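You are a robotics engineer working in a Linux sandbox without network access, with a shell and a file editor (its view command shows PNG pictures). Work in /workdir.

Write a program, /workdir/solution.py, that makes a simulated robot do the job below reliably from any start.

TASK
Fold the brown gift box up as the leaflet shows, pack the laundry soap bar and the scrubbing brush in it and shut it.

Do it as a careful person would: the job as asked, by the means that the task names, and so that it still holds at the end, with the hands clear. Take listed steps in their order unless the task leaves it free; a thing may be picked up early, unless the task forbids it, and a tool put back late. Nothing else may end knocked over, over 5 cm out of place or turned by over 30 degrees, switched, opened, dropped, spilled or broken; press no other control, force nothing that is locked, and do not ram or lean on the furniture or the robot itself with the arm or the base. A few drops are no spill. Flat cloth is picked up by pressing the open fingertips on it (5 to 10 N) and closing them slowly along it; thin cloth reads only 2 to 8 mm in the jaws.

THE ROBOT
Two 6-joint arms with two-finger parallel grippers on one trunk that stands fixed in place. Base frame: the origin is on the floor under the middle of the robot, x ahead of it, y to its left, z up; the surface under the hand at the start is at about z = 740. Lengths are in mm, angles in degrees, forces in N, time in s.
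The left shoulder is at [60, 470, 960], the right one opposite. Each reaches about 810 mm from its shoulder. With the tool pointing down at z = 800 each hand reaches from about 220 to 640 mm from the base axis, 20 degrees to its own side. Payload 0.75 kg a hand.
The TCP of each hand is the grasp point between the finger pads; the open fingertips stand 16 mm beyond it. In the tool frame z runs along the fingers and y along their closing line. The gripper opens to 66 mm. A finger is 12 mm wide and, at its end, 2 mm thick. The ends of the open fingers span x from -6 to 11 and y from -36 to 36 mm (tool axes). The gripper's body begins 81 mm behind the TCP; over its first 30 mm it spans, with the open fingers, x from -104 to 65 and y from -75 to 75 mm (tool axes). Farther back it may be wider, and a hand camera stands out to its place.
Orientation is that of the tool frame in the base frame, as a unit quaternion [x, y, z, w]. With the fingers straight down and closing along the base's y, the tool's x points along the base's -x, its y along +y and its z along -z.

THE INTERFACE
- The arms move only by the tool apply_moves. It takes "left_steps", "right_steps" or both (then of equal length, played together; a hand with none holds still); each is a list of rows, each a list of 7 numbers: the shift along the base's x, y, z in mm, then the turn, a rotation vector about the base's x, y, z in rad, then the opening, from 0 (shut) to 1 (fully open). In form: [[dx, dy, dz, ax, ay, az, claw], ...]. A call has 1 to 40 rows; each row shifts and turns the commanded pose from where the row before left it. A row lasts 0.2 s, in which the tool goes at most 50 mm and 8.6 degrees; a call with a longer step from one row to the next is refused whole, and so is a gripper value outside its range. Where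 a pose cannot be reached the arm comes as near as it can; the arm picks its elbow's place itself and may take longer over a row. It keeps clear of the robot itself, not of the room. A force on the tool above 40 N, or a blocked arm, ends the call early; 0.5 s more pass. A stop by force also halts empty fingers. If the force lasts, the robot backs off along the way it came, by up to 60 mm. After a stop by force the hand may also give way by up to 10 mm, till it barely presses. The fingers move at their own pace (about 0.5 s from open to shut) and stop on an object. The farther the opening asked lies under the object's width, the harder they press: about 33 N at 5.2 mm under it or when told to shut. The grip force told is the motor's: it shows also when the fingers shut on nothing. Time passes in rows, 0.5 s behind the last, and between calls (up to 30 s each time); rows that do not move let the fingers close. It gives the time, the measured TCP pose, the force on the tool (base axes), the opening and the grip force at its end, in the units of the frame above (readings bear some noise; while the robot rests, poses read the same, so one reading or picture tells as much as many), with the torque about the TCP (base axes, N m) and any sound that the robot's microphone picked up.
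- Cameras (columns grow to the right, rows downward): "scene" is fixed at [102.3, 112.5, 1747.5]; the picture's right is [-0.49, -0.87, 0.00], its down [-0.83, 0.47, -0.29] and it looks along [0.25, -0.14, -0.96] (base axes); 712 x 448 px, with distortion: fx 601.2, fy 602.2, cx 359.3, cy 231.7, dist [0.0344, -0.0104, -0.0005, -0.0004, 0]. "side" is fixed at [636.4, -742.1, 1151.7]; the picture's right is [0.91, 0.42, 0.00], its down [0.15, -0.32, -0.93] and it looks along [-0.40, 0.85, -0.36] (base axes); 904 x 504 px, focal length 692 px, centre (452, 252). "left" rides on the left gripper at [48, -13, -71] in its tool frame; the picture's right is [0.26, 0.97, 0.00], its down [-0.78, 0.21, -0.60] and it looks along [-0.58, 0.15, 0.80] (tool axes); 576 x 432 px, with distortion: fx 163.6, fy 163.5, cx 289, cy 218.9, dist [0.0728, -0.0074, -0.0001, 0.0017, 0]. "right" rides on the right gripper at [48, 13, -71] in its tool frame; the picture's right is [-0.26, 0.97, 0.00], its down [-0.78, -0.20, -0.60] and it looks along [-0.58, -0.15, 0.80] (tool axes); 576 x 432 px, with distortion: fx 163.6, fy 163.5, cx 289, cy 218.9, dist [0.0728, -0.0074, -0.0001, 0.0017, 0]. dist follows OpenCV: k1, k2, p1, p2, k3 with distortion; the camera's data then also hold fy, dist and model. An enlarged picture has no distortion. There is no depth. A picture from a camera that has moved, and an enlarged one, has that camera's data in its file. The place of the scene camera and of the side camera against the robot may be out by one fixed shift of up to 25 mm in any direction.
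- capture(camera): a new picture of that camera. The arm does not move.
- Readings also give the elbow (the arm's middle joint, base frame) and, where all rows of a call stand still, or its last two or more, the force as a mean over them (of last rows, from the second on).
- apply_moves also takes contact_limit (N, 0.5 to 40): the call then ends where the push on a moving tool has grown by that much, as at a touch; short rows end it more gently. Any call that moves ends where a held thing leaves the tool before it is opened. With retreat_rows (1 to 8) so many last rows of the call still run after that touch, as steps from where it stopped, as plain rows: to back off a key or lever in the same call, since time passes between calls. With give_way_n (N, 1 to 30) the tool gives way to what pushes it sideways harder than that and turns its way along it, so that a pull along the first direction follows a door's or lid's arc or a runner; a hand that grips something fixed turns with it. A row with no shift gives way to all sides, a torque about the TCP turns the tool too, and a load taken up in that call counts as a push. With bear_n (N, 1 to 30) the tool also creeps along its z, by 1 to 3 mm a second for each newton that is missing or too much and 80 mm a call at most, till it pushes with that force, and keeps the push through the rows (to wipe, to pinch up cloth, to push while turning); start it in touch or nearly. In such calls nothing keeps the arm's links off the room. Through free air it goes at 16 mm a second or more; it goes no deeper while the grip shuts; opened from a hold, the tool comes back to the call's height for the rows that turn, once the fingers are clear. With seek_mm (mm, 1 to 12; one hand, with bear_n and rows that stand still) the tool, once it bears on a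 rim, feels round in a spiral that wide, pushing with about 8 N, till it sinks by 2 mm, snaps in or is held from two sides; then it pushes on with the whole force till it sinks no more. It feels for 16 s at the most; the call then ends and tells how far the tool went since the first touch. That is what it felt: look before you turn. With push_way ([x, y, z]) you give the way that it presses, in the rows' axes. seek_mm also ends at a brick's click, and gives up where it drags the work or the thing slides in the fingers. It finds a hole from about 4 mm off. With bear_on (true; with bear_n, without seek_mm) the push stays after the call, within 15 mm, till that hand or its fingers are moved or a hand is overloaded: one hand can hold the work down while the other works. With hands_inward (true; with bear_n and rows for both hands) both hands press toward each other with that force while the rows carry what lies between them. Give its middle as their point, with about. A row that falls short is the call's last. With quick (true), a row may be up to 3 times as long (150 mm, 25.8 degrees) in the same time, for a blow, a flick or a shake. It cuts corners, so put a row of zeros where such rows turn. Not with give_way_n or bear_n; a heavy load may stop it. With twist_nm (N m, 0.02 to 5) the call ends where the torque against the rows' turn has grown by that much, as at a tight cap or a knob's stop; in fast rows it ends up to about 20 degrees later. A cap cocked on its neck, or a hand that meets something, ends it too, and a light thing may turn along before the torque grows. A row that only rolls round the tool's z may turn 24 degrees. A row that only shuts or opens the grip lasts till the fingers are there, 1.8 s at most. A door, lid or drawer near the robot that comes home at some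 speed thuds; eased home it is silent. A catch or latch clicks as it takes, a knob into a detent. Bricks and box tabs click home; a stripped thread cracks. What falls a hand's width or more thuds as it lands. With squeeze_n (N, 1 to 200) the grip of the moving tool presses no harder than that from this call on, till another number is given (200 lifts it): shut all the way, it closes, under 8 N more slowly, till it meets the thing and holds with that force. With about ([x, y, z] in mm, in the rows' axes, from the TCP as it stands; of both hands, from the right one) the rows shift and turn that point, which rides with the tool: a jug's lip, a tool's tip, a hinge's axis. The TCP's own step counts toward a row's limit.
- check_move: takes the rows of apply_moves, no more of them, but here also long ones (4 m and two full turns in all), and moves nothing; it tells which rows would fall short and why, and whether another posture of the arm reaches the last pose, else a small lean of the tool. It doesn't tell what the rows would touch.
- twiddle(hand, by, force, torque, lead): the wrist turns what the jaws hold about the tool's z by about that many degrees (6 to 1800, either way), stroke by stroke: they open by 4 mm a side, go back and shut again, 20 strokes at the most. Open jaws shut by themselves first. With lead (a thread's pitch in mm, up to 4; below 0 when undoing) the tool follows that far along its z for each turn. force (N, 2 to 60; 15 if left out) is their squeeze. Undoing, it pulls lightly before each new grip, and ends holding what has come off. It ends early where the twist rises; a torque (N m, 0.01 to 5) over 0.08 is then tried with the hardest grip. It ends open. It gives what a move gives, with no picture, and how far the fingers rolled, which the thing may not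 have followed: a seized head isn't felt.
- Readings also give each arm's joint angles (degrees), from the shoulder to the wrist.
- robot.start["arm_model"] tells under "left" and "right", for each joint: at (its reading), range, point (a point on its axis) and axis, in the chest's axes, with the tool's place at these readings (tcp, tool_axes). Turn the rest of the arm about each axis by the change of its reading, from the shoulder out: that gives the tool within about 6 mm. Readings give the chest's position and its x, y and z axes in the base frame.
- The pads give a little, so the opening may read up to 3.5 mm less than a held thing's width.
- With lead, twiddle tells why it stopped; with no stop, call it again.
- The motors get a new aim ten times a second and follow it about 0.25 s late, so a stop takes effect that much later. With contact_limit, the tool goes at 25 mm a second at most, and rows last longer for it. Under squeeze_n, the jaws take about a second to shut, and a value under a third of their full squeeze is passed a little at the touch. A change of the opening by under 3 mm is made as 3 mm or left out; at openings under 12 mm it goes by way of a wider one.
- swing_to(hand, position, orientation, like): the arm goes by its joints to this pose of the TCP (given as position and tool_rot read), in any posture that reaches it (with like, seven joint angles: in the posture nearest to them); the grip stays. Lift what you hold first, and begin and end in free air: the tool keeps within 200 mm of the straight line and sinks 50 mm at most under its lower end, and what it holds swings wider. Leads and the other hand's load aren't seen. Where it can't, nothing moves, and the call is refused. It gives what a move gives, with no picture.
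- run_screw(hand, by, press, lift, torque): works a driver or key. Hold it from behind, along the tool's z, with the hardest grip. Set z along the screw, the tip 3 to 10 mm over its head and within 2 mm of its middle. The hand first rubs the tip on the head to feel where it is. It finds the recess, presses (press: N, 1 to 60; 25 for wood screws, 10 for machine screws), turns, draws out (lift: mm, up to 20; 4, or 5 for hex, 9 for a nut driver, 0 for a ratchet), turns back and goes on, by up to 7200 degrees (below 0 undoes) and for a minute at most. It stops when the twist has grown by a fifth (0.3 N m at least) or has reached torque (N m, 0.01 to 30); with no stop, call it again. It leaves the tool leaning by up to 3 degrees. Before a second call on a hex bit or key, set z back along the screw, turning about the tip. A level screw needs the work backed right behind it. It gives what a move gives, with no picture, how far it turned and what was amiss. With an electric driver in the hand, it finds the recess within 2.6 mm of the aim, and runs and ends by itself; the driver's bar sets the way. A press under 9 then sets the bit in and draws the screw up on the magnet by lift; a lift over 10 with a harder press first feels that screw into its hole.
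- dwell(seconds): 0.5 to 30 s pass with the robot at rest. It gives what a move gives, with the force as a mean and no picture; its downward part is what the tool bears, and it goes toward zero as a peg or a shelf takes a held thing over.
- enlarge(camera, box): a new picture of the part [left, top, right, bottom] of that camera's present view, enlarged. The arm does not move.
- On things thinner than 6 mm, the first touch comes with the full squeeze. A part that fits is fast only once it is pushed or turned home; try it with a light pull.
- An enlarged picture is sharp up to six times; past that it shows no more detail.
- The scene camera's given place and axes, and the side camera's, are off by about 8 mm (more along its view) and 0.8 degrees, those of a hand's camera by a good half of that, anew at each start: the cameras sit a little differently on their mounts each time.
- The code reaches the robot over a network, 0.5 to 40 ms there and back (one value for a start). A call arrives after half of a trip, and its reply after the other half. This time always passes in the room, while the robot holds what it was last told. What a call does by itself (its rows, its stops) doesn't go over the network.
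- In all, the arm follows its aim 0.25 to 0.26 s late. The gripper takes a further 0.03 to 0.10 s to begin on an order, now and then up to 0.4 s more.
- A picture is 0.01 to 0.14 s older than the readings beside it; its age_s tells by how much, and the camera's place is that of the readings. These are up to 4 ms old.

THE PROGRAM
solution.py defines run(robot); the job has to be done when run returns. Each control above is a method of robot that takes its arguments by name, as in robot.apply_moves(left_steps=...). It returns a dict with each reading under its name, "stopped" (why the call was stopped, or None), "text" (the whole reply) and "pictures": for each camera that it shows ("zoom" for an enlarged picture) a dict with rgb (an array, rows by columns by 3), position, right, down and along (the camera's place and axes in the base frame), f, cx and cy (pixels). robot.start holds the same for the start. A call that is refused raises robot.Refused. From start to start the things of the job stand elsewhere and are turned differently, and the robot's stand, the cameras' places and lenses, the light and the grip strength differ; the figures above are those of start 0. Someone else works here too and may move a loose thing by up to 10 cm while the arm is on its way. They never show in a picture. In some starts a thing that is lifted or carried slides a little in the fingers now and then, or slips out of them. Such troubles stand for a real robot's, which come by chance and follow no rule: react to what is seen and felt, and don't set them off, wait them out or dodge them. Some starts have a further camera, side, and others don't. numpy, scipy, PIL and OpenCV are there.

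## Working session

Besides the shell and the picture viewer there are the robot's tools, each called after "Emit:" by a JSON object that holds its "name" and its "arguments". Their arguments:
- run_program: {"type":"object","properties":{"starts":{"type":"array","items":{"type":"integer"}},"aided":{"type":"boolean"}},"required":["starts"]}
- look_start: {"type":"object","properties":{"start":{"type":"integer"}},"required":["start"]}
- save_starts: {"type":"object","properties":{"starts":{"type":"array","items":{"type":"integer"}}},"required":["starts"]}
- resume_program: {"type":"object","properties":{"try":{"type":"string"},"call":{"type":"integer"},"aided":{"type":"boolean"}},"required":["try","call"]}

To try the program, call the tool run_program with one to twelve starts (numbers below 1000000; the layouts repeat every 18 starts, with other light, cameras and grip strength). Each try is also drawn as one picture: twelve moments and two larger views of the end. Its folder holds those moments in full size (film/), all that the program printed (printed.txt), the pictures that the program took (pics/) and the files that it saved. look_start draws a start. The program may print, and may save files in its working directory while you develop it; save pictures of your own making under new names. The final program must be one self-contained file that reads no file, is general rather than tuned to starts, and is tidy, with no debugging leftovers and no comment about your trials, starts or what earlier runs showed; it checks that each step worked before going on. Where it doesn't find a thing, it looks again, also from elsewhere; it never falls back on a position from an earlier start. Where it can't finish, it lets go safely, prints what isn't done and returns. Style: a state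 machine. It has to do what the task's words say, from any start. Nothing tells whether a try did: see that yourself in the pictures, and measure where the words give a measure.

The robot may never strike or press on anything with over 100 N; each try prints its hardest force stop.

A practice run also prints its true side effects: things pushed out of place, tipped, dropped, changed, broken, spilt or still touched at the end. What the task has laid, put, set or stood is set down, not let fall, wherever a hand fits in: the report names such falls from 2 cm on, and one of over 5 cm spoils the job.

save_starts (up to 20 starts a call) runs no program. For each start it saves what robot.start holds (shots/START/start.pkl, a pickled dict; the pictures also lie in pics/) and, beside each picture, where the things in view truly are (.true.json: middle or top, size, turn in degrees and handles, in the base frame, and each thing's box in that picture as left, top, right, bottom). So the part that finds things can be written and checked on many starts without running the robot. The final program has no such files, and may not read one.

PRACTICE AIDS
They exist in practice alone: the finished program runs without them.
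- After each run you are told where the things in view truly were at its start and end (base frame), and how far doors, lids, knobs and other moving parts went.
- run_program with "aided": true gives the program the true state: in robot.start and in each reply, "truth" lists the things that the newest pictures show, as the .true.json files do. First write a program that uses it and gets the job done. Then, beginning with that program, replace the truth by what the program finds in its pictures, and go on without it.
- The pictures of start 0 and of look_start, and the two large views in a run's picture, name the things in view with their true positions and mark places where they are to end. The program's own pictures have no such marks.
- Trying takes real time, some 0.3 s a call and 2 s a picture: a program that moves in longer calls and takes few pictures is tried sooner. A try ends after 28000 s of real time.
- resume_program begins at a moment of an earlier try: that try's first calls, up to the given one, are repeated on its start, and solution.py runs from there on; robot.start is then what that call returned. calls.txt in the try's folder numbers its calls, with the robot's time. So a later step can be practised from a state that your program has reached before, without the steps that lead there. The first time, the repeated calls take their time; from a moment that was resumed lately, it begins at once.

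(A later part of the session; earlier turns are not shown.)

```bash
cd /workdir && cat src/m5_skills.py
```

```text
# ---------------------------------------------------------------- the steps of folding

ANCHOR_PRESS = 22.0
SIDEWAYS = (-34, -22, -10, 0, 10, 22, 34)


@dataclass
class Hinge:
    """A crease that lies on the table, with the length of board beyond it."""
    out: np.ndarray
    at: float
    length: float

    @property
    def along(self):
        return np.cross(Z, self.out)

    @property
    def axis(self):
        return np.cross(self.out, Z)

    def radial(self, angle):
        return self.out * cosd(angle) + Z * sind(angle)

    def point(self, angle, radius, offset):
        return self.out * self.at + self.along * offset + Z * BOARD / 2 + self.radial(angle) * radius

    def facing(self, finger, lean, sideways):
        """The tool's orientation with that finger's pad facing the crease, leaning back from it and sideways."""
        return turn(self.out, sideways) @ tool_axes(-self.out * sind(lean) - Z * cosd(lean), self.out * finger)


def hinge_of(name):
    return Hinge(PANELS[name].out, PANELS[name].at, PANELS[name].length)


def edge_of(name, angles):
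    """The middle of a panel's outer edge."""
    panel = PANELS[name]
    return panel_frames(angles)[name](panel.out * (panel.at + panel.length))


def grid(xs, ys):
    return [np.array([x, y, BOARD]) for x in xs for y in ys]


class Step:
    """Something that one hand does to the box, mostly while the other hand pins the blank to the table."""
    touched = ()
    anchors = None
    push = 5.0
    result = {}

    def allows(self, hand, way, world):
        return True

    def anchor_cost(self, way, spots):
        """An anchor off the line of the push lets the blank swing round."""
        torque = self.push * abs(spots @ self.hinge.along - way.style.offset) / 1000
        return np.where(torque < 0.75, (torque / 0.45) ** 2, np.inf)

    def pin(self, job, plan, preload):
        """Presses the other hand's shut fingers on the blank, braced against the coming push. Returns the box's place."""
        hand, box = OTHER[plan.hand], job.world.box
        job.rig.press_on(hand, plan.anchor.keys[-1].seen_from(box), box.rot @ preload - ANCHOR_PRESS * Z)
        return job.glance([plan.hand], slid=3.0)

    def unpin(self, job, plan):
        rig, hand = job.rig, OTHER[plan.hand]
        here = rig.pose(hand).opened(0)
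        rig.go(hand, here, step=15)
        rig.go(hand, here.shifted(Z * 20), step=5)
        rig.go(hand, plan.anchor.keys[0].seen_from(job.world.box), step=25)


@dataclass
class Grip:
    """How the working finger stands to a crease."""
    finger: int
    offset: float
    rot: np.ndarray
    lean: float = 0.0


class Nick(Step):
    """Bends a flat panel for the first time, so that its edge stays off the table.

    One finger presses on the board behind the crease, the other pinches the panel's edge, and the hand tips over.
    """
    BEND = 33.0
    FIRST_LEAN = 6.0
    PRESS = 27.0
    SQUEEZE = 14.0

    def __init__(self, name, angles, offsets):
        self.name, self.hinge, self.touched = name, hinge_of(name), [name, PANELS[name].parent]
        self.result = {name: 12.0}
        hinge, ways = self.hinge, []
        for offset, finger, sideways in itertools.product(offsets, (1, -1), SIDEWAYS):
            grip = Grip(finger, offset, hinge.facing(finger, self.FIRST_LEAN, sideways))
            landed = tip_at(hinge.point(0, (hinge.length + JAW) / 2 + 0.7, offset) - Z * BOARD / 2, grip.rot, JAW, finger)
            level = swung(landed, finger, hinge.axis, self.FIRST_LEAN - 2.5)
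            bent = [swung(level, -finger, hinge.axis, a) for a in (self.BEND / 2, self.BEND)]
            ways.append(Way((sideways / 22) ** 2 + abs(offset) / 200, [landed.shifted(Z * HOVER), landed, *bent], grip))
        self.work = Choice(ways, [(1, angles), (3, {**angles, name: self.BEND})], self.touched)

    def allows(self, hand, way, world):
        return world.edge.inverse()(world.box(way.keys[1].tip(way.style.finger)))[0] > 15

    def perform(self, job, plan):
        rig, hand, finger = job.rig, plan.hand, plan.way.style.finger
        box = job.world.box
        axis, inward = box.rot @ self.hinge.axis, -box.rot @ self.hinge.out
        landing = plan.way.keys[1].seen_from(box)
        for _ in range(3):
            rig.press_on(hand, landing, -20 * Z)
            self.level(job, plan, axis)
            rig.push(hand, inward * 4)
            rig.go(hand, rig.aim[hand].opened(0), stuck=True, squeeze_n=self.SQUEEZE)
            pinch = rig.pose(hand)
            job.note(f"pinched {pinch.width:.1f}")
            if not self.hinge.length - 20 < pinch.width < self.hinge.length - 1:
                break
            # The inner finger stands on the panel itself; the outer one has found the edge.
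            self.let_go(rig, hand, finger)
            landing = tip_at(pinch.tip(finger) - inward * 3.5, turn(axis, -2) @ pinch.rot, JAW, finger)
        else:
            raise Trouble(f"no pinch across the crease of the {self.name}")
        for bend in (6, 7, 7, 7, 6):
            if rig.pose(hand).width < self.hinge.length - 8:
                break
            pinch = swung(rig.aim[hand].opened(rig.pose(hand).width), -finger, axis, bend)
            rig.go(hand, rig.sprung(hand, pinch, -0.6 * Z * (self.PRESS + rig.effort(hand)[2])).opened(0), angle=2.5, stuck=True)
            job.note(f"bent {rig.pose(hand).width:.1f}")
        self.let_go(rig, hand, finger)
        rig.go(hand, rig.aim[hand].shifted(Z * 45), step=25)

    def let_go(self, rig, hand, finger):
        """Eases the grip and the press, and opens fully only when the inner finger is off the board."""
        here = rig.pose(hand)
        eased = tip_at(here.tip(-finger), here.rot, min(JAW, here.width + 5), -finger)
        rig.go(hand, eased, eased.shifted(Z * 12), step=14, squeeze_n=200)
        rig.go(hand, tip_at(here.tip(-finger) + Z * 14, here.rot, JAW, -finger))

    def level(self, job, plan, axis):
        """Tips the pressing hand until the inner finger bears the load and the outer one just clears the table."""
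        rig, hand, finger = job.rig, plan.hand, plan.way.style.finger
        floor = None
        for _ in range(18):
            press = -rig.effort(hand)[2]
            balance = np.clip(rig.moment(hand) @ axis / max(press, 10) / (JAW / 2000), -1, 1)
            outer = rig.pose(hand).tip(finger)[2]
            if balance > -0.25:
                floor = outer
            job.note(f"level out {outer:.2f} bal {balance:.2f}")
            if floor is None:
                stride = -1.2
            elif balance > -0.65:
                stride = 1.2 if balance > 0.5 else 0.5
            elif outer - floor > 0.6:
                stride = 0.2 - (outer - floor)
            else:
                return
            tipped = swung(rig.aim[hand], finger * balance, axis, stride)
            rig.go(hand, rig.sprung(hand, tipped, Z * 0.5 * (press - self.PRESS)), stuck=True)
        raise Trouble("the fingers did not come level")


class Fold(Step):
    """Gets a finger under a panel's raised edge and bends it over, so far that it stands when it has sprung back."""
    OPENING = 30.0
    TOE_IN = 6.0
    DEPTH = 11.0
    push = 7.0

    def __init__(self, name, angles, offsets, spots, top=165.0, press=29.0):
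        self.name, self.top, self.press = name, top, press
        self.result = {name: 0.57 * top - 7.5}
        self.result.update({ear: -35.0 for ear in EARS if PANELS[ear].parent == name})
        self.hinge, self.touched = self.crease(angles)
        self.start = np.clip(np.degrees(np.arcsin(self.edge_height(angles) / self.hinge.length)), 4, 70)
        bends, ways = np.linspace(45, top, 4), []
        for offset, finger, lean, sideways in itertools.product(offsets, (1, -1), (16, 24, 32), SIDEWAYS):
            grip = Grip(finger, offset, self.hinge.facing(finger, lean, sideways), lean)
            outside = self.on_arc(grip, self.start).shifted(self.hinge.out * 20)
            keys = [outside.shifted(Z * HOVER), outside, *(self.on_arc(grip, a) for a in bends)]
            ways.append(Way((sideways / 34) ** 2 + ((lean - 24) / 14) ** 2, keys, grip))
        stages = [{**angles, name: a} for a in bends]
        self.work = Choice(ways, [(1, angles), *enumerate(stages, 2)], self.touched)
        self.anchors = Choice(anchor_ways(lying(spots, angles)), [(1, stage) for stage in stages[1:]])

    def crease(self, angles):
        return hinge_of(self.name), [self.name]

    def edge_height(self, angles):
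        return min(edge_of(self.name, angles)[2], self.hinge.length)

    def on_arc(self, grip, angle):
        """While the panel is low its edge rests on the pad; then the fingertip bears on its face."""
        slope = max(90 - grip.lean - self.TOE_IN, angle)
        edge = self.hinge.point(angle, self.hinge.length, grip.offset)
        depth = min(self.DEPTH, (edge[2] - 4) / sind(slope)) if angle < 90 else self.DEPTH
        return tip_at(edge - self.hinge.radial(slope) * depth, grip.rot, self.OPENING, grip.finger)

    def force_at(self, angle):
        """Across the panel to bend it, and toward the crease to keep the hold while the panel is low."""
        return self.hinge.radial(angle + 90) * 300 / self.hinge.length - self.hinge.radial(angle) * np.interp(angle, (15, 80), (7, 0))

    def sweep(self, job, plan, angles):
        box = job.world.box
        path = [(self.on_arc(plan.way.style, a).seen_from(box), box.rot @ self.force_at(a)) for a in angles]
        job.rig.follow(plan.hand, path, most=6, note=job.note)

    def perform(self, job, plan):
        rig, hand = job.rig, plan.hand
        box = self.pin(job, plan, self.hinge.out * 4)
        rig.go(hand, plan.way.keys[1].seen_from(box), step=25)
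        rig.go(hand, self.on_arc(plan.way.style, self.start).shifted(self.hinge.out * 11).seen_from(box))
        rig.settle(hand, within=1.2)
        rig.go(hand, self.on_arc(plan.way.style, self.start).shifted(-self.hinge.out * 2).seen_from(box), step=7)
        reach = min(self.top, 150)
        self.sweep(job, plan, [self.start + 4, *np.linspace(self.start + 16, reach, int((reach - self.start) / 26) + 2)])
        if self.press:
            for share in (0.6, 0.85, 1, 1):
                rig.hold_force(hand, box.rot @ self.hinge.radial(self.top + 85) * self.press * share, tries=1)
                job.note("press")
        back = [self.on_arc(plan.way.style, a).seen_from(box) for a in np.linspace(reach, self.result[self.name] - 9, 4)]
        rig.go(hand, *back, back[-1].shifted(Z * 45 + box.rot @ self.hinge.out * 15), step=20)
        self.unpin(job, plan)


class StandSide(Fold):
    """Pushes a side upright again. Tucking its ears leaves it leaning outward."""
    push = 3.0

    def __init__(self, name, angles, spots):
        super().__init__(name, angles, (-30, 0, 30), spots, top=94.0, press=0.0)
        self.result = {name: 85.0}


class RaiseFront(Fold):
    """Lifts the front wall, with the wall top and the inner wall on it, until it stands against the sides."""

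    def __init__(self, angles):
        spots = grid((-55, -25, 0, 25, 55), (-10, 20, 45))
        super().__init__("front wall", angles, (-20, 0, 20), spots, top=92.0, press=0.0)

    def crease(self, angles):
        reach = np.linalg.norm(edge_of("inner wall", angles)[1:] + (76.5, 0))
        return Hinge(-Y, 76.5, reach), ROLL

    def edge_height(self, angles):
        return min(edge_of("inner wall", angles)[2], self.hinge.length)


@functools.cache
def ear_frame(name, angle, side_angle):
    return panel_frames({PANELS[name].parent: side_angle, name: angle})[name]


class TuckEar(Step):
    """Sweeps an ear round until it nearly lies against its side, so that it stays turned in.

    A push on the ear's top edge tips the side over, so the finger leans such that its tip pushes, low down.
    """
    RADIUS = 45.0
    HEIGHT = 18.0
    TOP = 55.8
    LAST = 172.0

    def __init__(self, name, angles):
        side = PANELS[name].parent
        self.name, self.touched, self.result = name, [name, side], {name: 88.0, side: 72.0}
        self.up, self.away, self.side_angle = PANELS[side].out, PANELS[name].out, angles[side]
        self.start, ways = angles[name] - 17, []
        normals = np.array([ear_frame(name, a, 88.0).rot[:, 2] for a in (5, 55)])
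        inside = ear_frame(name, min(0, angles[name]), self.side_angle).inverse()
        for (lean, rot), finger in itertools.product(tool_turns((10, 19, 28), 30, 20), (1, -1)):
            low = (FINGER_EDGES * (1, finger, 1) @ rot.T @ normals.T).max() < 0.04 or self.start > 30
            for tilt in (0, 20, 36) if low and finger * rot[:, 1] @ normals[0] < -0.6 else ():
                grip = Grip(finger, 0.0, rot, tilt)
                first, *rest = (self.on_arc(grip, a) for a in (self.start, 45, 90, 130, self.LAST))
                if min(inside(first.tip(-finger) - rot[:, 2] * above)[2] for above in (0, 38)) > 12:
                    cost = (lean / 26) ** 2 + tilt / 90 + (70 - self.yielded(grip)) / 20
                    ways.append(Way(cost, [first.shifted(Z * 75), first, *rest], grip))
        self.work = Choice(ways, [(key, {**angles, side: 80}) for key in range(1, 6)], self.touched)
        spots = lying(grid(-self.up[0] * np.array([0, 25, 50]), (-105, -50, -25, 0, 25, 50, 105)), angles)
        self.anchors = Choice(anchor_ways(spots), [(1, angles), (1, {**angles, name: 90})])

    def tool_at(self, grip, angle):
        """The hand leans outward at first, and may tilt inward as the ear comes round."""
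        return turn(np.cross(self.up, Z), np.interp(angle, (60, 150), (0, grip.lean))) @ grip.rot

    def yielded(self, grip):
        """The angle to which the side gives way in the end, until only the fingertip bears on the ear."""
        edges = FINGER_EDGES * (1, grip.finger, 1) @ self.tool_at(grip, self.LAST).T
        return float(np.clip(np.round(np.degrees(np.arctan2(edges[:, 2], edges @ self.up)).min() - 2), 48, 68))

    def frame(self, grip, angle):
        side_angle = np.interp(angle, (0, 70, 110, 150), (self.side_angle, 89, 84, self.yielded(grip)))
        return ear_frame(self.name, angle, side_angle)

    def on_arc(self, grip, angle):
        """The pose in which the finger just touches the ear at this angle."""
        frame, tool, height = self.frame(grip, angle), self.tool_at(grip, angle), self.HEIGHT
        rot = (frame.rot.T @ tool) * (1, grip.finger, 1)
        tips, edges = FINGER_CORNERS @ rot.T, FINGER_EDGES @ rot.T
        tops = tips + edges * ((self.TOP - height - tips @ self.up) / (edges @ self.up))[:, None]
        tip = self.up * (91.5 + height) + self.away * (73.2 + self.RADIUS) - Z * max(tips[:, 2].max(), tops[:, 2].max())
        return tip_at(frame(tip), tool, np.interp(angle, (0, 60, 115, 150), (JAW, 40, 36, 14)), grip.finger)

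    def anchor_cost(self, way, spots):
        return (np.linalg.norm(spots - self.up * 91.5 - self.away * 73.2, axis=1) / 220) ** 2 + (abs(spots[:, 1]) > 76)

    def perform(self, job, plan):
        rig, hand, grip = job.rig, plan.hand, plan.way.style
        box = self.pin(job, plan, np.zeros(3))
        rig.go(hand, plan.way.keys[1].seen_from(box), step=25)
        rig.settle(hand, within=3, tries=1)
        angles = np.linspace(self.start, self.LAST, int((self.LAST - self.start) / 28) + 2)[1:]
        path = [(self.on_arc(grip, a).seen_from(box), box.rot @ self.frame(grip, a).rot[:, 2] * 3) for a in (*angles, self.LAST)]
        rig.follow(hand, path, most=4, note=job.note)
        back = [self.on_arc(grip, a).seen_from(box) for a in (140, 115, 95)]
        rig.go(hand, *back, back[-1].shifted(Z * 65), step=20)
        self.unpin(job, plan)


class RollOver(Step):
    """Rolls the inner wall over the front ears and pinches it to the front wall; the other hand then presses the tabs home."""
    RADIUS = 42.0
    RIDGE = np.array([0.0, -71.5, 62.5])
    touched = ROLL
    push = 8.0
    result = dict.fromkeys(ROLL, 90.0)

    def __init__(self, angles):
        self.name, self.hinge = "inner wall", hinge_of("front wall")
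        self.edge, ways = edge_of("inner wall", angles), []
        for offset, finger, sideways in itertools.product((-50, -25, 25, 50), (1, -1), SIDEWAYS[1:-1]):
            grip = Grip(finger, offset, self.hinge.facing(finger, 25, sideways), sideways)
            first = tip_at(self.edge + self.hinge.along * offset - Y * 18 - Z * 20, grip.rot, 40, -finger)
            keys = [first.shifted(Z * 60), first, *(self.on_arc(grip, a) for a in (0, 60, 120, 180))]
            ways.append(Way((sideways / 22) ** 2 + abs(offset) / 100, keys, grip))
        stages = [{**angles, "front wall": 90, "wall top": a / 2, "inner wall": a / 2} for a in (0, 60, 90, 120, 180)]
        self.work = Choice(ways, [(1, angles), (3, stages[1]), (4, stages[3]), (5, stages[4])], ROLL)
        spots = lying(grid((-55, -25, 0, 25, 55), (20, 45, 100, 120)), angles)
        self.anchors = Choice(anchor_ways(spots), [(1, stage) for stage in stages])
        ways = []
        for x, lean, across, way in itertools.product((-72, -55, 55, 72), (-12, 0, 12, 24, 34), (-12, 0, 12), (1, -1)):
            rot = turn(Y, lean * np.sign(x)) @ turn(X, across) @ tool_axes(-Z, X * way)
            keys = [tip_at(self.RIDGE + (x, 0, z), rot) for z in (60, 0)]
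            ways.append(Way((lean / 30) ** 2 + abs(across) / 15, keys))
        self.presses = Choice(ways, [(1, stages[-1])], ROLL)

    def anchor_cost(self, way, spots):
        return super().anchor_cost(way, spots) + np.interp(spots[:, 1], (20, 76, 100), (0, 0.5, 2))

    def press_beside(self, hand, way, world):
        """The best way for the other hand to press on the wall top while this one pinches the wall, or None."""
        numbers, costs, balls = self.presses.within_reach(OTHER[hand], world)
        pinch = way.keys[-1].seen_from(world.box)
        gaps = arm_gap(arm_balls(hand, pinch.tcp, pinch.rot, pinch.width), balls).min(1, initial=np.inf)
        costs = np.where(gaps > 12, costs + np.maximum(0, 45 - gaps) / 15, np.inf)
        return self.presses.ways[numbers[costs.argmin()]] if costs.min(initial=np.inf) < BEARABLE else None

    def allows(self, hand, way, world):
        return self.press_beside(hand, way, world) is not None

    def on_arc(self, grip, angle):
        """The leading fingertip bears on the inner wall, and the other one backs the front wall in the end.

        Midway the front wall is let back, so that the sides can come upright when the ears are pressed down.
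        """
        lean, back = np.interp(angle, (100, 170), (25, 0)), np.interp(angle, (40, 75, 115, 160), (0, 8, 8, 0))
        inward = np.interp(angle, (0, 90, 180), (-1.4, 3, 7.5)) + self.RADIUS * sind(angle)
        tip = self.hinge.point(90, self.hinge.length + self.RADIUS * cosd(angle) + 3 * sind(angle), grip.offset)
        width = max(np.interp(angle, (0, 90, 130), (40, 54, 0)), (inward + 3.5) / cosd(lean))
        return tip_at(tip + Y * (inward - back), self.hinge.facing(grip.finger, lean, grip.lean), width, -grip.finger)

    def perform(self, job, plan):
        rig, hand, other, grip = job.rig, plan.hand, OTHER[plan.hand], plan.way.style
        press = self.press_beside(hand, plan.way, job.world)
        box = self.pin(job, plan, -Y * 4)
        first, upright = plan.way.keys[1], self.on_arc(grip, 0)
        rig.go(hand, first.seen_from(box), step=25)
        rig.settle(hand, within=3, tries=1)
        path = [(upright.shifted((first.tcp - upright.tcp) * (1, 0.5, 0.25)), Y * 3), (upright, Y * 4)]
        for a in (20, 45, 65, 80, 92, 105, 120, 135, 150, 165):
            path.append((self.on_arc(grip, a), self.hinge.radial(180 + a) * 7 + Y * np.interp(a, (40, 70, 100, 150), (0, -3, 0, 5))))
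        rig.follow(hand, [(pose.seen_from(box), box.rot @ force) for pose, force in path], most=6, note=job.note)
        rig.go(hand, rig.sprung(hand, self.on_arc(grip, 180).seen_from(box), box.rot @ Y * 4).opened(0), step=12)
        job.note("pinched")
        self.unpin(job, plan)
        job.expect({"front wall": 90, "wall top": 60, "inner wall": 120})
        travel(rig, job.world, {other: press.keys[0].seen_from(box)}, busy=hand)
        job.roll_experiment(self, plan, press)


def lying(spots, angles):
    """Those spots that lie well within a panel that is flat on the table."""
    frames = panel_frames(angles)
    flat = [PANELS[name].outline for name, frame in frames.items() if frame.rot[2, 2] > cosd(4)]
    return [spot for spot in spots if any(cuboid_distance(spot[:2], o.min(0), o.max(0)) < -8 for o in flat)]
```

```bash
cd /workdir && cat dev/harness.py dev/t2.py dev/t1.py dev/resume.py dev/pl.py dev/lg.py dev/mont.py dev/feas.py dev/build.sh dev/pr.sh; cat src/m6_slide.py
```

```text
# ================= dev harness (real sight, truth only for printing) =================
import pickle, base64, time as _time
np.set_printoptions(precision=1, suppress=True, linewidth=200)
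I = lambda v: ','.join(f'{x:.0f}' for x in v)
SHORT = {k: ''.join(w[0] for w in k.split()) for k in CREASES}
SAVED = None

class DevRig(Rig):
    def __init__(s, robot):
        s.T = {}; s.fresh = set(); s.shots = []; s.log = []; s.aim = {}; s.calls = -1
        super().__init__(robot); s.take(robot.start)
    def take(s, r):
        for t in r.get('truth') or []: s.T[t['name'].replace('brown gift box ', '')] = t
        if r.get('truth'): s.fresh = {t['name'].replace('brown gift box ', '') for t in r['truth']}
        s.calls += 1
        if 'left_position' in r:
            for l in r['text'].split('\n'):
                if not l.startswith(('stop', 't:', 'left_', 'right_', 'chest', 'left joints allow', 'right joints allow')): print('   NOTE', l[:200])
        s.log.append(({h: (p.tcp, p.rot) for h, p in s.aim.items()}, {k: v for k, v in r.items() if k != 'pictures'}))
        return super().take(r)
    def true_box(s):
        b = s.T['brown gift box']; return on_table([*b['centre'][:2], b['yaw']])
    def true_angles(s): return {k: s.T[k]['now'] if k in s.T else 0.0 for k in CREASES}
    told = {}
    def brief(s, changes=False):
        if not s.T: return f"t={s.reply['t']:.0f} #{s.calls}"
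        b = s.T['brown gift box']; old, s.told = s.told, s.true_angles()
        return f"t={s.reply['t']:.0f} #{s.calls} ({b['centre'][0]:.0f},{b['centre'][1]:.0f},{b['yaw']:.0f}{'^%d' % b['tilt'] if b['tilt'] else ''}) " + ' '.join(f"{SHORT[k]}={v:.{int(abs(v) < 9)}f}{'' if k in s.fresh else '?'}" for k, v in s.true_angles().items() if (abs(v - old.get(k, 0)) if changes else abs(v)) > 0.6)
    def zoom(s, c, X, half):
        p = s.cams[c]
        d = np.asarray(X, float) - p['position']; z = d @ p['along']
        u = p['cx'] + p['f'] * (d @ p['right']) / z; v = p['cy'] + p['f'] * (d @ p['down']) / z
        H, W = p['rgb'].shape[:2]; a = half * p['f'] / z; b = a * H / W
        u = np.clip(u, a, W - a); v = np.clip(v, b, H - b)
        s.enlarged(c, [max(0, u - a), max(0, v - b), min(W, u + a), min(H, v + b)])

class DevJob(Job):
    verbose = False; plan = None
    def __init__(s, robot):
        super().__init__(robot); s.rig = DevRig(robot); s.marks = {}; s.shots = []; s.pending = []
        s.rig.cams = dict(robot.start.get('pictures', {}))
        if SAVED:
            d = pickle.loads(base64.b64decode(SAVED)); P = lambda t: Pose(*t); F = lambda t: Frame(*t)
            s.sight.state, s.sight.cov = d['sight']; r = s.rig; r.calls = d['calls']; r.lead = d['lead']
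            r.calibration = {h: s.sight.calibration(h) for h in HANDS}
            r.aim = {h: P(d['aim'][h]) for h in HANDS}; r.sent = {h: P(d['sent'][h]) for h in HANDS}
            s.world = World(s.sight.box, F(d['edge']), F(d['leaflet']), {k: F(v) for k, v in d['things'].items()}, s.sight.angles)
            r.cams = {c: {**p, 'rgb': np.zeros(p['rgb'], np.uint8)} for c, p in d['cams'].items()}
            s.scene = View('scene', r.cams['scene']); s.scene.camera = s.sight.camera(s.scene); vars(s).update(d.get('more', {}))
    def state(s):
        r, w, U = s.rig, s.world, lambda o: tuple(vars(o).values())
        return dict(sight=(s.sight.state.copy(), s.sight.cov.copy()), calls=r.calls, lead=dict(r.lead), aim={h: U(r.aim[h]) for h in HANDS}, sent={h: U(r.sent[h]) for h in HANDS},
                    edge=U(w.edge), leaflet=U(w.leaflet), things={k: U(v) for k, v in w.things.items()}, cams={c: {**p, 'rgb': p['rgb'].shape} for c, p in r.cams.items() if c not in HANDS},
                    more={k: pickle.loads(pickle.dumps(getattr(s, k))) for k in ('packed', 'bent') if hasattr(s, k)})
    def mark(s): s.marks[s.rig.calls] = s.state()
    def view(s, source, picture=None):
        picture = picture or s.rig.picture(source)
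        ok, png = cv2.imencode('.png', picture['rgb'])
        s.pending.append((source, {**picture, 'rgb': png}, {k: v for k, v in s.rig.reply.items() if k not in ('pictures', 'truth', 'text')}))
        s.before = (s.sight.state.copy(), s.sight.cov.copy())
        return super().view(source, picture)
    def seen(s, tag, doubtful=()):
        s.shots.append(dict(tag=tag, views=s.pending, before=s.before, after=s.sight.state.copy(), doubtful=list(doubtful), truth=dict(s.rig.T), calls=s.rig.calls)); s.pending = []
        if not s.rig.T: return ' '.join([I(s.sight.state[:3]), *[f'{SHORT[k]}={v:.0f}' for k, v in s.sight.angles.items() if abs(v) > 2]])
        d = s.sight.state[:3] - s.rig.true_box().flat(); d[2] = wrap(d[2]); T = s.rig.true_angles()
        return f'err {I(d)} ' + ' '.join(f'{SHORT[k]}{v - T[k]:+.0f}' for k, v in s.sight.angles.items() if abs(v - T[k]) > 2.5)
    def survey(s, **k):
        doubtful = list(s.doubtful)
        try: super().survey(**k)
        finally: print('   done', s.rig.brief(not s.verbose), '|', s.seen('survey', doubtful)); s.mark()
    def glance(s, hands, **k):
        try: return super().glance(hands, **k)
        finally:
            e = s.seen('glance')
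            if s.verbose: print('   glance', e)
    def note(s, tag):
        if not s.verbose: return
        rig, h = s.rig, s.plan.hand; inv = s.world.box.inverse()
        print("  ", tag, "tip", I(inv(rig.pose(h).tip(getattr(s.plan.way.style, 'finger', 0)))), 'F', I(inv.rot @ rig.effort(h)), 'A', I(inv.rot @ rig.effort(OTHER[h])), rig.brief(True))
    def carry_out(s, step, plan):
        s.plan = plan; k = plan.way.keys[1]
        print('==', type(step).__name__, step.name, plan.hand, f'cost {plan.cost:.1f}', *(['z', I(k.rot[:, 2] * 10), 'tip', I(k.tip()), *(['anchor', I(plan.anchor.style), I(plan.anchor.keys[1].rot[:, 2] * 10)] if plan.anchor else [])] if s.verbose else []))
        super().carry_out(step, plan)
    def slide_to(s, goal):
        print('== Slide', I(goal), f'cpu {_time.process_time():.0f}'); super().slide_to(np.array(goal, float))
    def stage(s, stage, most=14):
        for _ in range(most):
            try:
                if s.fold(stage): return
            except Trouble as e:
                print('   TROUBLE', str(e)[:90], s.rig.brief(True)); s.recover()
        raise Trouble('too many steps')
    def note_slide(s, place, poses):
        if s.verbose > 1: print('   slide', I(place), *[f"lag {I(poses[h].tcp - s.rig.pose(h).tcp)} F {I(s.rig.effort(h))}" for h in HANDS], s.rig.brief()[:30])
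    def room(s):
        w = s.world; print('   edge', I(w.edge.flat()), 'leaflet', I(w.leaflet.flat()), *[f'{k} {I(v.flat())}' for k, v in w.things.items()])

def run(robot):
    job = DevJob(robot)
    try: main(job)
    except Exception:
        import traceback; print(traceback.format_exc()[-900:])
    finally:
        print('END', job.rig.brief()); print(' ' * 2600)
        for n, o in (('log', job.rig.log), ('shots', job.shots), ('marks', job.marks)): pickle.dump(o, open(n + '.pkl', 'wb'))

def roll_experiment(job, step, plan, press):
    rig, hand, other = job.rig, plan.hand, OTHER[plan.hand]
    rig.settle(other, within=3, tries=1); job.mark(); job.note('hover')
    box = job.glance([other], slid=3.0)
    rig.zoom('side', box([0, -50, 30]), 150)
    rig.touch(other, press.keys[1].seen_from(box)); job.note('touch')
    for f in (12, 18, 24, 28, 31):
        rig.hold_force(other, -Z * f, tries=1, within=1); job.note(f'press {I(box.inverse()(rig.pose(other).tip()))}')
    rig.zoom('side', box([0, -50, 30]), 150)
    here = rig.pose(hand)
    rig.go(hand, here.opened(14), here.opened(14)); job.note('eased')
    rig.go(hand, here.opened(30), here.opened(30)); job.note('open')
    p = rig.pose(other).opened(0); rig.go(other, p, p.shifted(Z * 20), step=8); job.note('off')
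    rig.move({hand: [here.opened(30).shifted(Z * 80)], other: [p.shifted(Z * 60)]}, step=20); job.note('up')
    rig.zoom('side', box([0, -50, 30]), 150)
DevJob.roll_experiment = roll_experiment

def main(job):
    job.verbose = True
    job.fold(front_steps)

def main(job):
    if not SAVED: job.first_look(); job.room()
    for stage in FOLDING[:2]:
        job.stage(stage, 9)
    job.stage(lambda a: front_steps(a) if a['front wall'] < 25 else [], 5)
# usage: resume.py RUN CALL -> dev/saved.py (put it after harness.py in the build)
import sys,glob,pickle,base64
m=pickle.load(open(glob.glob('/workdir/runs/'+sys.argv[1]+'*')[-1]+'/marks.pkl','rb'))
if len(sys.argv)<3: print(list(m)); sys.exit()
open('/workdir/dev/saved.py','w').write('\nSAVED = %r\n'%base64.b64encode(pickle.dumps(m[int(sys.argv[2])])))
# offline: world of dev/saved.py
import sys; sys.path.insert(0,'/workdir')
from solution import *
d=pickle.loads(base64.b64decode(SAVED)); S=Sight(); S.state,S.cov=d['sight']
w=World(S.box,Frame(*d['edge']),Frame(*d['leaflet']),{k:Frame(*v) for k,v in d['things'].items()},S.angles)
# usage: lg.py RUN first last : tips and efforts in the (true) box frame
from vt import *
d=sorted(glob.glob('/workdir/runs/'+sys.argv[1]+'*'))[-1]; log=pickle.load(open(d+'/log.pkl','rb')); m=pickle.load(open(d+'/marks.pkl','rb'))
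I=lambda v:','.join(f'{x:.0f}' for x in v); S=Sight(); T={}; box=None; old={}
n0=len(open(d+'/calls.txt').readlines())-len(log)+1
Ls=pickle.load(open(d+'/shots.pkl','rb'))
for n,(aim,r) in enumerate(log,n0):
    for t in r.get('truth') or []: T[t['name'].replace('brown gift box ','')]=t
    if int(sys.argv[2])<=n<=int(sys.argv[3]) and 'left_position' in r:
        b=T['brown gift box']; L=[L for L in Ls if L['calls']<n][-1]; S.state=L['after']; tb=L['truth']['brown gift box']; tinv=on_table([*tb['centre'][:2],tb['yaw']]).inverse(); inv=S.box.inverse(); line=f'{n} '
        for h in (sys.argv[4:] or HANDS):
            p=S.calibration(h).true_pose(pose_of(r,h)); tips=I(inv(p.tip())) if p.width<3 else I(inv(p.tip(1)))+' '+I(inv(p.tip(-1))); line+=f"{h[0]} {tips} aim {I(inv.rot@(aim[h][0]-p.tcp))} F {I(-inv.rot@r[h+'_force'])} | "
        a={k:T[k]['now'] for k in CREASES if k in T}
        print(line,I(tinv(b['centre'])[:2]),int(b['yaw']-tb['yaw']),*[f"{''.join(w[0] for w in k.split())}={v:.0f}" for k,v in a.items() if abs(v-old.get(k,0))>.6]); old=a
import sys,glob
from PIL import Image, ImageDraw
# usage: mont.py run cols width [indices or names...]
run=sorted(glob.glob('/workdir/runs/'+sys.argv[1]+'*'))[-1]; cols=int(sys.argv[2]); w=int(sys.argv[3])
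fs=[f for f in sorted(glob.glob(run+'/pics/*.png')) if not f.split('/')[-1].startswith('000')]
if len(sys.argv)>4:
    sel=[]
    for a in sys.argv[4:]:
        if ':' in a: i,j=a.split(':'); sel+=fs[int(i) if i else None:int(j) if j else None]
        elif a.lstrip('-').isdigit(): sel.append(fs[int(a)])
        else: sel+=sorted(glob.glob(run+'/'+a))
    fs=sel
ims=[Image.open(f).convert('RGB') for f in fs]
ims=[i.resize((w,int(i.size[1]*w/i.size[0])),Image.LANCZOS) for i in ims]
h=max(i.size[1] for i in ims)
M=Image.new('RGB',(w*cols,h*((len(ims)+cols-1)//cols)))
for k,(i,f) in enumerate(zip(ims,fs)):
    ImageDraw.Draw(i).text((3,3),f.split('/')[-1],fill=(255,0,0)); M.paste(i,((k%cols)*w,(k//cols)*h))
M.save('/workdir/pics/a.png'); print(run,len(fs),M.size)
import sys,time; sys.path.insert(0,'/workdir')
from solution import *
def show(step,angles,xs=(380,430,480),ys=(-60,30,120),yaws=(-60,-30,0,20,40,60,90)):
    t=time.time(); print(type(step).__name__,step.name,len(step.work.ways),step.anchors and len(step.anchors.ways))
    for x in xs:
        line=''
        for y in ys:
            for a in yaws:
                w=World(on_table([x,y,a]),on_table([150,0,0]),on_table([900,0,0]),{},angles)
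                p=best_plan(step,w); line+=f'{p.cost:4.1f}{p.hand[0]}' if p else '  -  '
            line+='|'
        print(x,line)
    print(f'{time.time()-t:.1f}s')
if __name__=='__main__':
    A={k:0.0 for k in CREASES}
    A.update({'left side':12,'right side':12})
    show(fold_side('left side',A),A); A.update({'left side':85,'left front ear':-33,'left back ear':-33})
    show(fold_side('right side',A),A); A.update({'right side':85,'right front ear':-33,'right back ear':-33})
    for e in EARS:
        show(TuckEar(e,A),A); A={**A,e:87}
    show(Nick('inner wall',A,(-15,0,15)),A); A={**A,'inner wall':12}
    show(RaiseFront(A),A); A={**A,'front wall':45}
    show(RollOver(A),A)
#!/bin/bash
# dev/build.sh [dev files...]  -> solution.py
cd /workdir
cat src/m*.py "$@" > solution.py
python3 -c "import ast;ast.parse(open('solution.py').read())"
#!/bin/bash
# last run's prints, optionally grepped
d=$(ls -d /workdir/runs/${RUN}* | tail -1); echo $d
grep -v '^ *$' $d/printed.txt | grep -E "${1:-.}" | cut -c1-${W:-170}


# ---------------------------------------------------------------- sliding the box about

class Slide:
    """Slides the blank over the table under two pressing fingertips."""
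    PRESS = 14.0
    DRAG = 0.5

    def __init__(self, angles):
        spots = lying(grid((-55, 0, 55), (-165, -105, -45, 45, 105, 170, 245)) + grid((-120, 120), (-45, 45)), angles)
        ways = [way for way in anchor_ways(spots, (0, 15, 28), 60, 90)]
        self.holds = Choice(ways, [(1, angles)])

    def grips(self, world, places):
        """A way for each hand to press on the blank at all of these places, or None."""
        options = {}
        for hand in HANDS:
            cost, balls = np.zeros(len(self.holds.ways)), []
            for place in places:
                there = replace(world, box=on_table(place))
                numbers, costs, spheres = self.holds.within_reach(hand, there)
                on_top = there.edge.inverse()(there.box(self.holds.tcp[numbers, 1]))[:, 0] > 30
                paid = np.full(len(cost), np.inf)
                paid[numbers[on_top]] = costs[on_top]
                cost += paid / len(places)
                balls.append(dict(zip(numbers, spheres)))
            kept = {}
            for i in np.argsort(cost)[:np.isfinite(cost).sum()]:
                kept.setdefault(tuple(self.holds.ways[i].style), []).append(i)
            options[hand] = [(cost[i], self.holds.ways[i], [at[i] for at in balls]) for some in kept.values() for i in some[:6]]
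        pairs = [(a[0] + b[0] + (220 / span) ** 2, a, b) for a, b in itertools.product(*options.values())
                 if (span := np.linalg.norm(a[1].style - b[1].style)) > 135]
        for _, a, b in sorted(pairs, key=lambda pair: pair[0])[:400]:
            if all(arm_gap(one, other).min() > 25 for one, other in zip(a[2], b[2])):
                return {"left": a[1], "right": b[1]}
        return None

    def plan(self, world, goal):
        """The grips and the place to which they get the blank: the goal or part of the way."""
        for share in (1, 0.7, 0.45, 0.25):
            places = line_of_places(world.box.flat(), goal, 13)[:int(12 * share) + 1]
            grips = self.grips(world, [places[0], places[len(places) // 2], places[-1]])
            if grips:
                return grips, places[-1]
        raise Trouble("no hold from which to slide the box")

    def perform(self, job, grips, goal):
        rig, start = job.rig, job.world.box.flat()
        for hand in HANDS:
            rig.press_on(hand, grips[hand].keys[1].seen_from(job.world.box), -self.PRESS * Z)
        holds = {hand: rig.pose(hand).opened(0).seen_from(on_table(start).inverse()) for hand in HANDS}
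        way = max(np.linalg.norm(on_table(goal)(hold.tcp) - on_table(start)(hold.tcp)) for hold in holds.values())
        places = line_of_places(start, goal, int(way / 22) + 2)
        extra = {hand: -self.PRESS * Z for hand in HANDS}
        for before, place in zip([*places[:-1], places[-2]], [*places[1:], places[-1]]):
            poses = {hand: holds[hand].seen_from(on_table(place)) for hand in HANDS}
            drag = {hand: capped(poses[hand].tcp - on_table(before)(holds[hand].tcp), self.DRAG * self.PRESS) for hand in HANDS}
            rig.move({hand: [rig.sprung(hand, poses[hand], extra[hand] + drag[hand])] for hand in HANDS}, step=8, angle=3)
            for hand in HANDS:
                level = poses[hand].shifted(Z * (rig.pose(hand).tcp - poses[hand].tcp)[2])
                sideways = capped((extra[hand] + 0.4 * rig.lag_force(hand, level)) * (1, 1, 0), 6)
                extra[hand] = sideways + Z * (extra[hand][2] - 0.5 * (self.PRESS + rig.effort(hand)[2]))
            job.note_slide(place, poses)
        here = {hand: rig.pose(hand).opened(0) for hand in HANDS}
        rig.move({hand: [here[hand], here[hand].shifted(Z * 20)] for hand in HANDS}, step=8)
        rig.move({hand: [here[hand].shifted(Z * (HOVER - 20))] for hand in HANDS}, step=25)


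def line_of_places(start, goal, count):
    return start + np.outer(np.linspace(0, 1, count), [*(goal - start)[:2], wrap(goal[2] - start[2])])


def rim_points(angles):
    """Points along the edges of all panels, in the box frame."""
    points = []
    for name, frame in panel_frames(angles).items():
        corners = np.pad(PANELS[name].outline, ((0, 0), (0, 1)))
        for a, b in zip(corners, np.roll(corners, 1, 0)):
            points.extend(frame(np.linspace(a, b, int(np.linalg.norm(b - a) / 40) + 1, endpoint=False)))
    return np.array(points)


def room_at(world, rim, places):
    """How much room the box has round it at each of these places, and before it would tip off the table."""
    c, s = cosd(places[:, 2:]), sind(places[:, 2:])
    points = np.vstack([rim, rim.mean(0)])
    points = np.stack([places[:, :1] + c * points[:, 0] - s * points[:, 1], places[:, 1:2] + s * points[:, 0] + c * points[:, 1],
                       TABLE_Z + points[:, 2] + 0 * c], -1)
    middles = np.stack([points[:, -1], np.pad(places[:, :2], ((0, 0), (0, 1)))], 1)
    return np.minimum(world.distance(points).min(1), world.edge.inverse()(middles)[..., 0].min(1) - 45)


def choose_place(world, now, later):
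    """The place to slide the box to, so that one of the steps `now` and as many as may be of `later` can be done."""
    here, rim = world.box.flat(), rim_points(world.angles)
    least = min(12.0, room_at(world, rim, here[None])[0] - 1)

    def burden(place, bound):
        there = replace(world, box=on_table(place))
        total = np.hypot(*(place - here)[:2]) / 200 + abs(wrap(place[2] - here[2])) / 60
        if total > bound or room_at(world, rim, place[None])[0] < 20:
            return np.inf
        if not any(plan_cost(step, there) < EASY for step in now):
            return np.inf
        if room_at(world, rim, line_of_places(here, place, 16)).min() < least:
            return np.inf
        for step, weight in later:
            if total < bound:
                total += weight * plan_cost(step, there)
        return total

    best, bound = None, np.inf
    coarse = np.array(list(itertools.product(range(300, 620, 45), range(-300, 301, 60), range(0, 360, 18))), float)
    coarse = coarse[np.argsort(np.hypot(*(coarse - here).T[:2]) / 200 + abs(wrap(coarse[:, 2] - here[2])) / 60)]
    nudges = np.array(list(itertools.product((-22, 0, 22), (-30, 0, 30), (-9, 0, 9))), float)
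    for places in (coarse[room_at(world, rim, coarse) > 20], here + 2 * nudges, None):
        for place in best + nudges if places is None and best is not None else () if places is None else places:
            total = burden(place, bound)
            if total < bound:
                best, bound = place, total
    if best is None:
        raise Trouble("no place on the table suits the next step")
    return best
```

```bash
cd /workdir && RUN=048 dev/pr.sh | head -60; python3 dev/mont.py 048 2 700 'pics/*_zoom.png'
```

```text
/workdir/runs/048_start15
   NOTE taken
== RollOver inner wall right cost 3.9 z -3,4,-8 tip -28,-203,52 anchor -25,120,3 0,0,-10
   glance err -5,-1,0 iw-3
   glance err -7,-4,0 iw-3
   lag [-1. -2. -1.] tip -31,-165,76 F 2,4,-1 A -0,-3,-22 t=463 #362 (382,37,-20) fw=57 wt=4.3 iw=12 ls=81 lfe=95 lbe=92 rs=82? rfe=93 rbe=98
   lag [-0. -1. -1.] tip -32,-113,85 F 2,7,-1 A 1,-3,-21 t=465 #363 (382,37,-20^1) fw=85
   lag [ 0. -1.  0.] tip -32,-100,81 F 2,7,-1 A 2,-3,-20 t=466 #364 (382,37,-20) fw=92 wt=8.9 iw=16 lfe=100 rfe=101
   lag [1. 1. 2.] tip -33,-91,70 F 3,5,-5 A 0,-2,-20 t=466 #365 (382,37,-20) fw=93 wt=25 iw=23 lfe=108 rfe=110
   lag [0. 0. 3.] tip -33,-89,56 F 2,3,-7 A -1,-2,-20 t=467 #366 (382,37,-20) fw=91 wt=49 lfe=98 rfe=97
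   lag [1. 2. 3.] tip -34,-90,46 F -1,-2,-9 A 0,-3,-20 t=468 #367 (382,37,-20) fw=88 wt=46 iw=50 lfe=93 rfe=93
   lag [1. 2. 1.] tip -33,-90,37 F 2,4,-9 A -0,-2,-21 t=469 #368 (382,37,-20) fw=91 wt=39 iw=66 ls=82 lfe=95 rfe=95
   lag [-0.  0. -1.] tip -32,-88,32 F 2,5,-10 A -1,-3,-19 t=470 #369 (382,37,-20) wt=36 iw=82 lfe=94 rfe=94
   lag [-1. -3. -4.] tip -30,-84,30 F 2,2,-10 A -0,-3,-20 t=471 #370 (382,37,-20) wt=35 iw=92 ls=83 lfe=93 rs=83 rfe=93
   lag [-2. -4. -7.] tip -27,-80,30 F 2,2,-14 A 0,-3,-20 t=472 #371 (382,37,-20) fw=90 wt=35 iw=98 lfe=91 rfe=91
   lag [-2. -5. -9.] tip -26,-77,28 F 0,1,-17 A -1,-3,-22 t=473 #372 (382,37,-20) wt=38 iw=106 ls=85 lfe=90 rs=85 rfe=90
   lag [-2. -4. -8.] tip -25,-77,26 F 1,2,-17 A 0,-4,-20 t=475 #373 (382,37,-20) wt=44 iw=111 ls=86 rs=86
   pinched tip -25,-76,27 F -0,6,0 A 2,-5,-20 t=476 #374 (382,37,-20^1) wt=50 iw=115 bw=0.8 ls=87 rs=87
   hover tip -28,-71,27 F 2,5,0 A 3,-5,-0 t=485 #378 (382,44,-20^2) fw=90 wt=59 iw=120 bw=-1.4 ls=88 rs=88
   glance err -3,-11,-1 fw+4 ls-4 lfe+4 rs-5
   touch tip -29,-74,27 F 1,6,3 A 2,-2,-8 t=487 #382 (383,43,-19^2) 
   press -69,-71,65 tip -29,-74,27 F 0,5,3 A -1,-0,-13 t=488 #383 (383,43,-19^2) 
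   press -69,-71,65 tip -29,-74,27 F 1,6,4 A 1,-0,-18 t=489 #384 (383,43,-19^2) 
   press -69,-71,65 tip -29,-74,27 F 1,4,4 A 1,-1,-20 t=490 #385 (383,43,-19^2) 
   press -69,-70,64 tip -29,-74,27 F 2,5,5 A -1,1,-24 t=490 #386 (383,43,-19^2) 
   NOTE left hand out of reach, approached as far as the arm can: row 1 (row 1: the arm would meet the robot's body; short by 7.0 mm and 1.0 degrees)
   press -69,-70,64 tip -29,-74,27 F 2,5,5 A -1,-0,-24 t=491 #387 (383,43,-19^2) 
   eased tip -30,-76,27 F -4,-11,1 A -3,2,-24 t=492 #389 (382,42,-20) wt=71 iw=102 bw=0.0
   open tip -30,-85,25 F -2,-7,2 A -2,0,-22 t=493 #390 (382,42,-20) 
   off tip -30,-84,26 F -2,-7,1 A -1,0,3 t=496 #391 (379,35,-20) fw=88 wt=56 iw=98 ls=88 rs=88
   up tip -29,-86,101 F 0,-2,4 A -1,1,3 t=497 #392 (377,27,-18^11) fw=87 wt=49 iw=94 bw=0.9 l=1.1
   done t=501 #397 (268,-88,21^35) fw=90 wt=50 iw=117 bw=-18 l=-7.8 ls=88 lfe=90 lbe=72 rs=88 rfe=90 rbe=97? | err 111,121,-42 wt+40 iw-27 bw+17 l+8 ls-4 lfe+4 lbe+19 rs-
Traceback (most recent call last):
  File "solution.py", line 1992, in run
    try: main(job)
         ~~~~^^^^^
  File "solution.py", line 2020, in main
    job.fold(front_steps)
    ~~~~~~~~^^^^^^^^^^^^^
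  File "solution.py", line 1887, in fold
    self.carry_out(step, plan)
    ~~~~~~~~~~~~~~^^^^^^^^^^^^
  File "solution.py", line 1975, in carry_out
    super().carry_out(step, plan)
    ~~~~~~~~~~~~~~~~~^^^^^^^^^^^^
  File "solution.py", line 1863, in carry_out
    self.survey()
    ~~~~~~~~~~~^^
  File "solution.py", line 1961, in survey
    try: super().survey(**k)
         ~~~~~~~~~~~~~~^^^^^
  File "solution.py", line 1822, in survey
    self.sight.track(views, doubtful)
    ~~~~~~~~~~~~~~~~^^^^^^^^^^^^^^^^^
  File "solution.py", line 1138, in track
    raise Trouble("the box is not to be seen")
<run_path>.Trouble: the box is not to be seen
END t=501 #397 (268,-88,21^35) fw=90 wt=50 iw=117 bw=-18 l=-7.8 ls=88 lfe=90 lbe=72 rs=88 rfe=90 rbe=97?
/workdir/runs/048_start15 4 (1400, 882)
```

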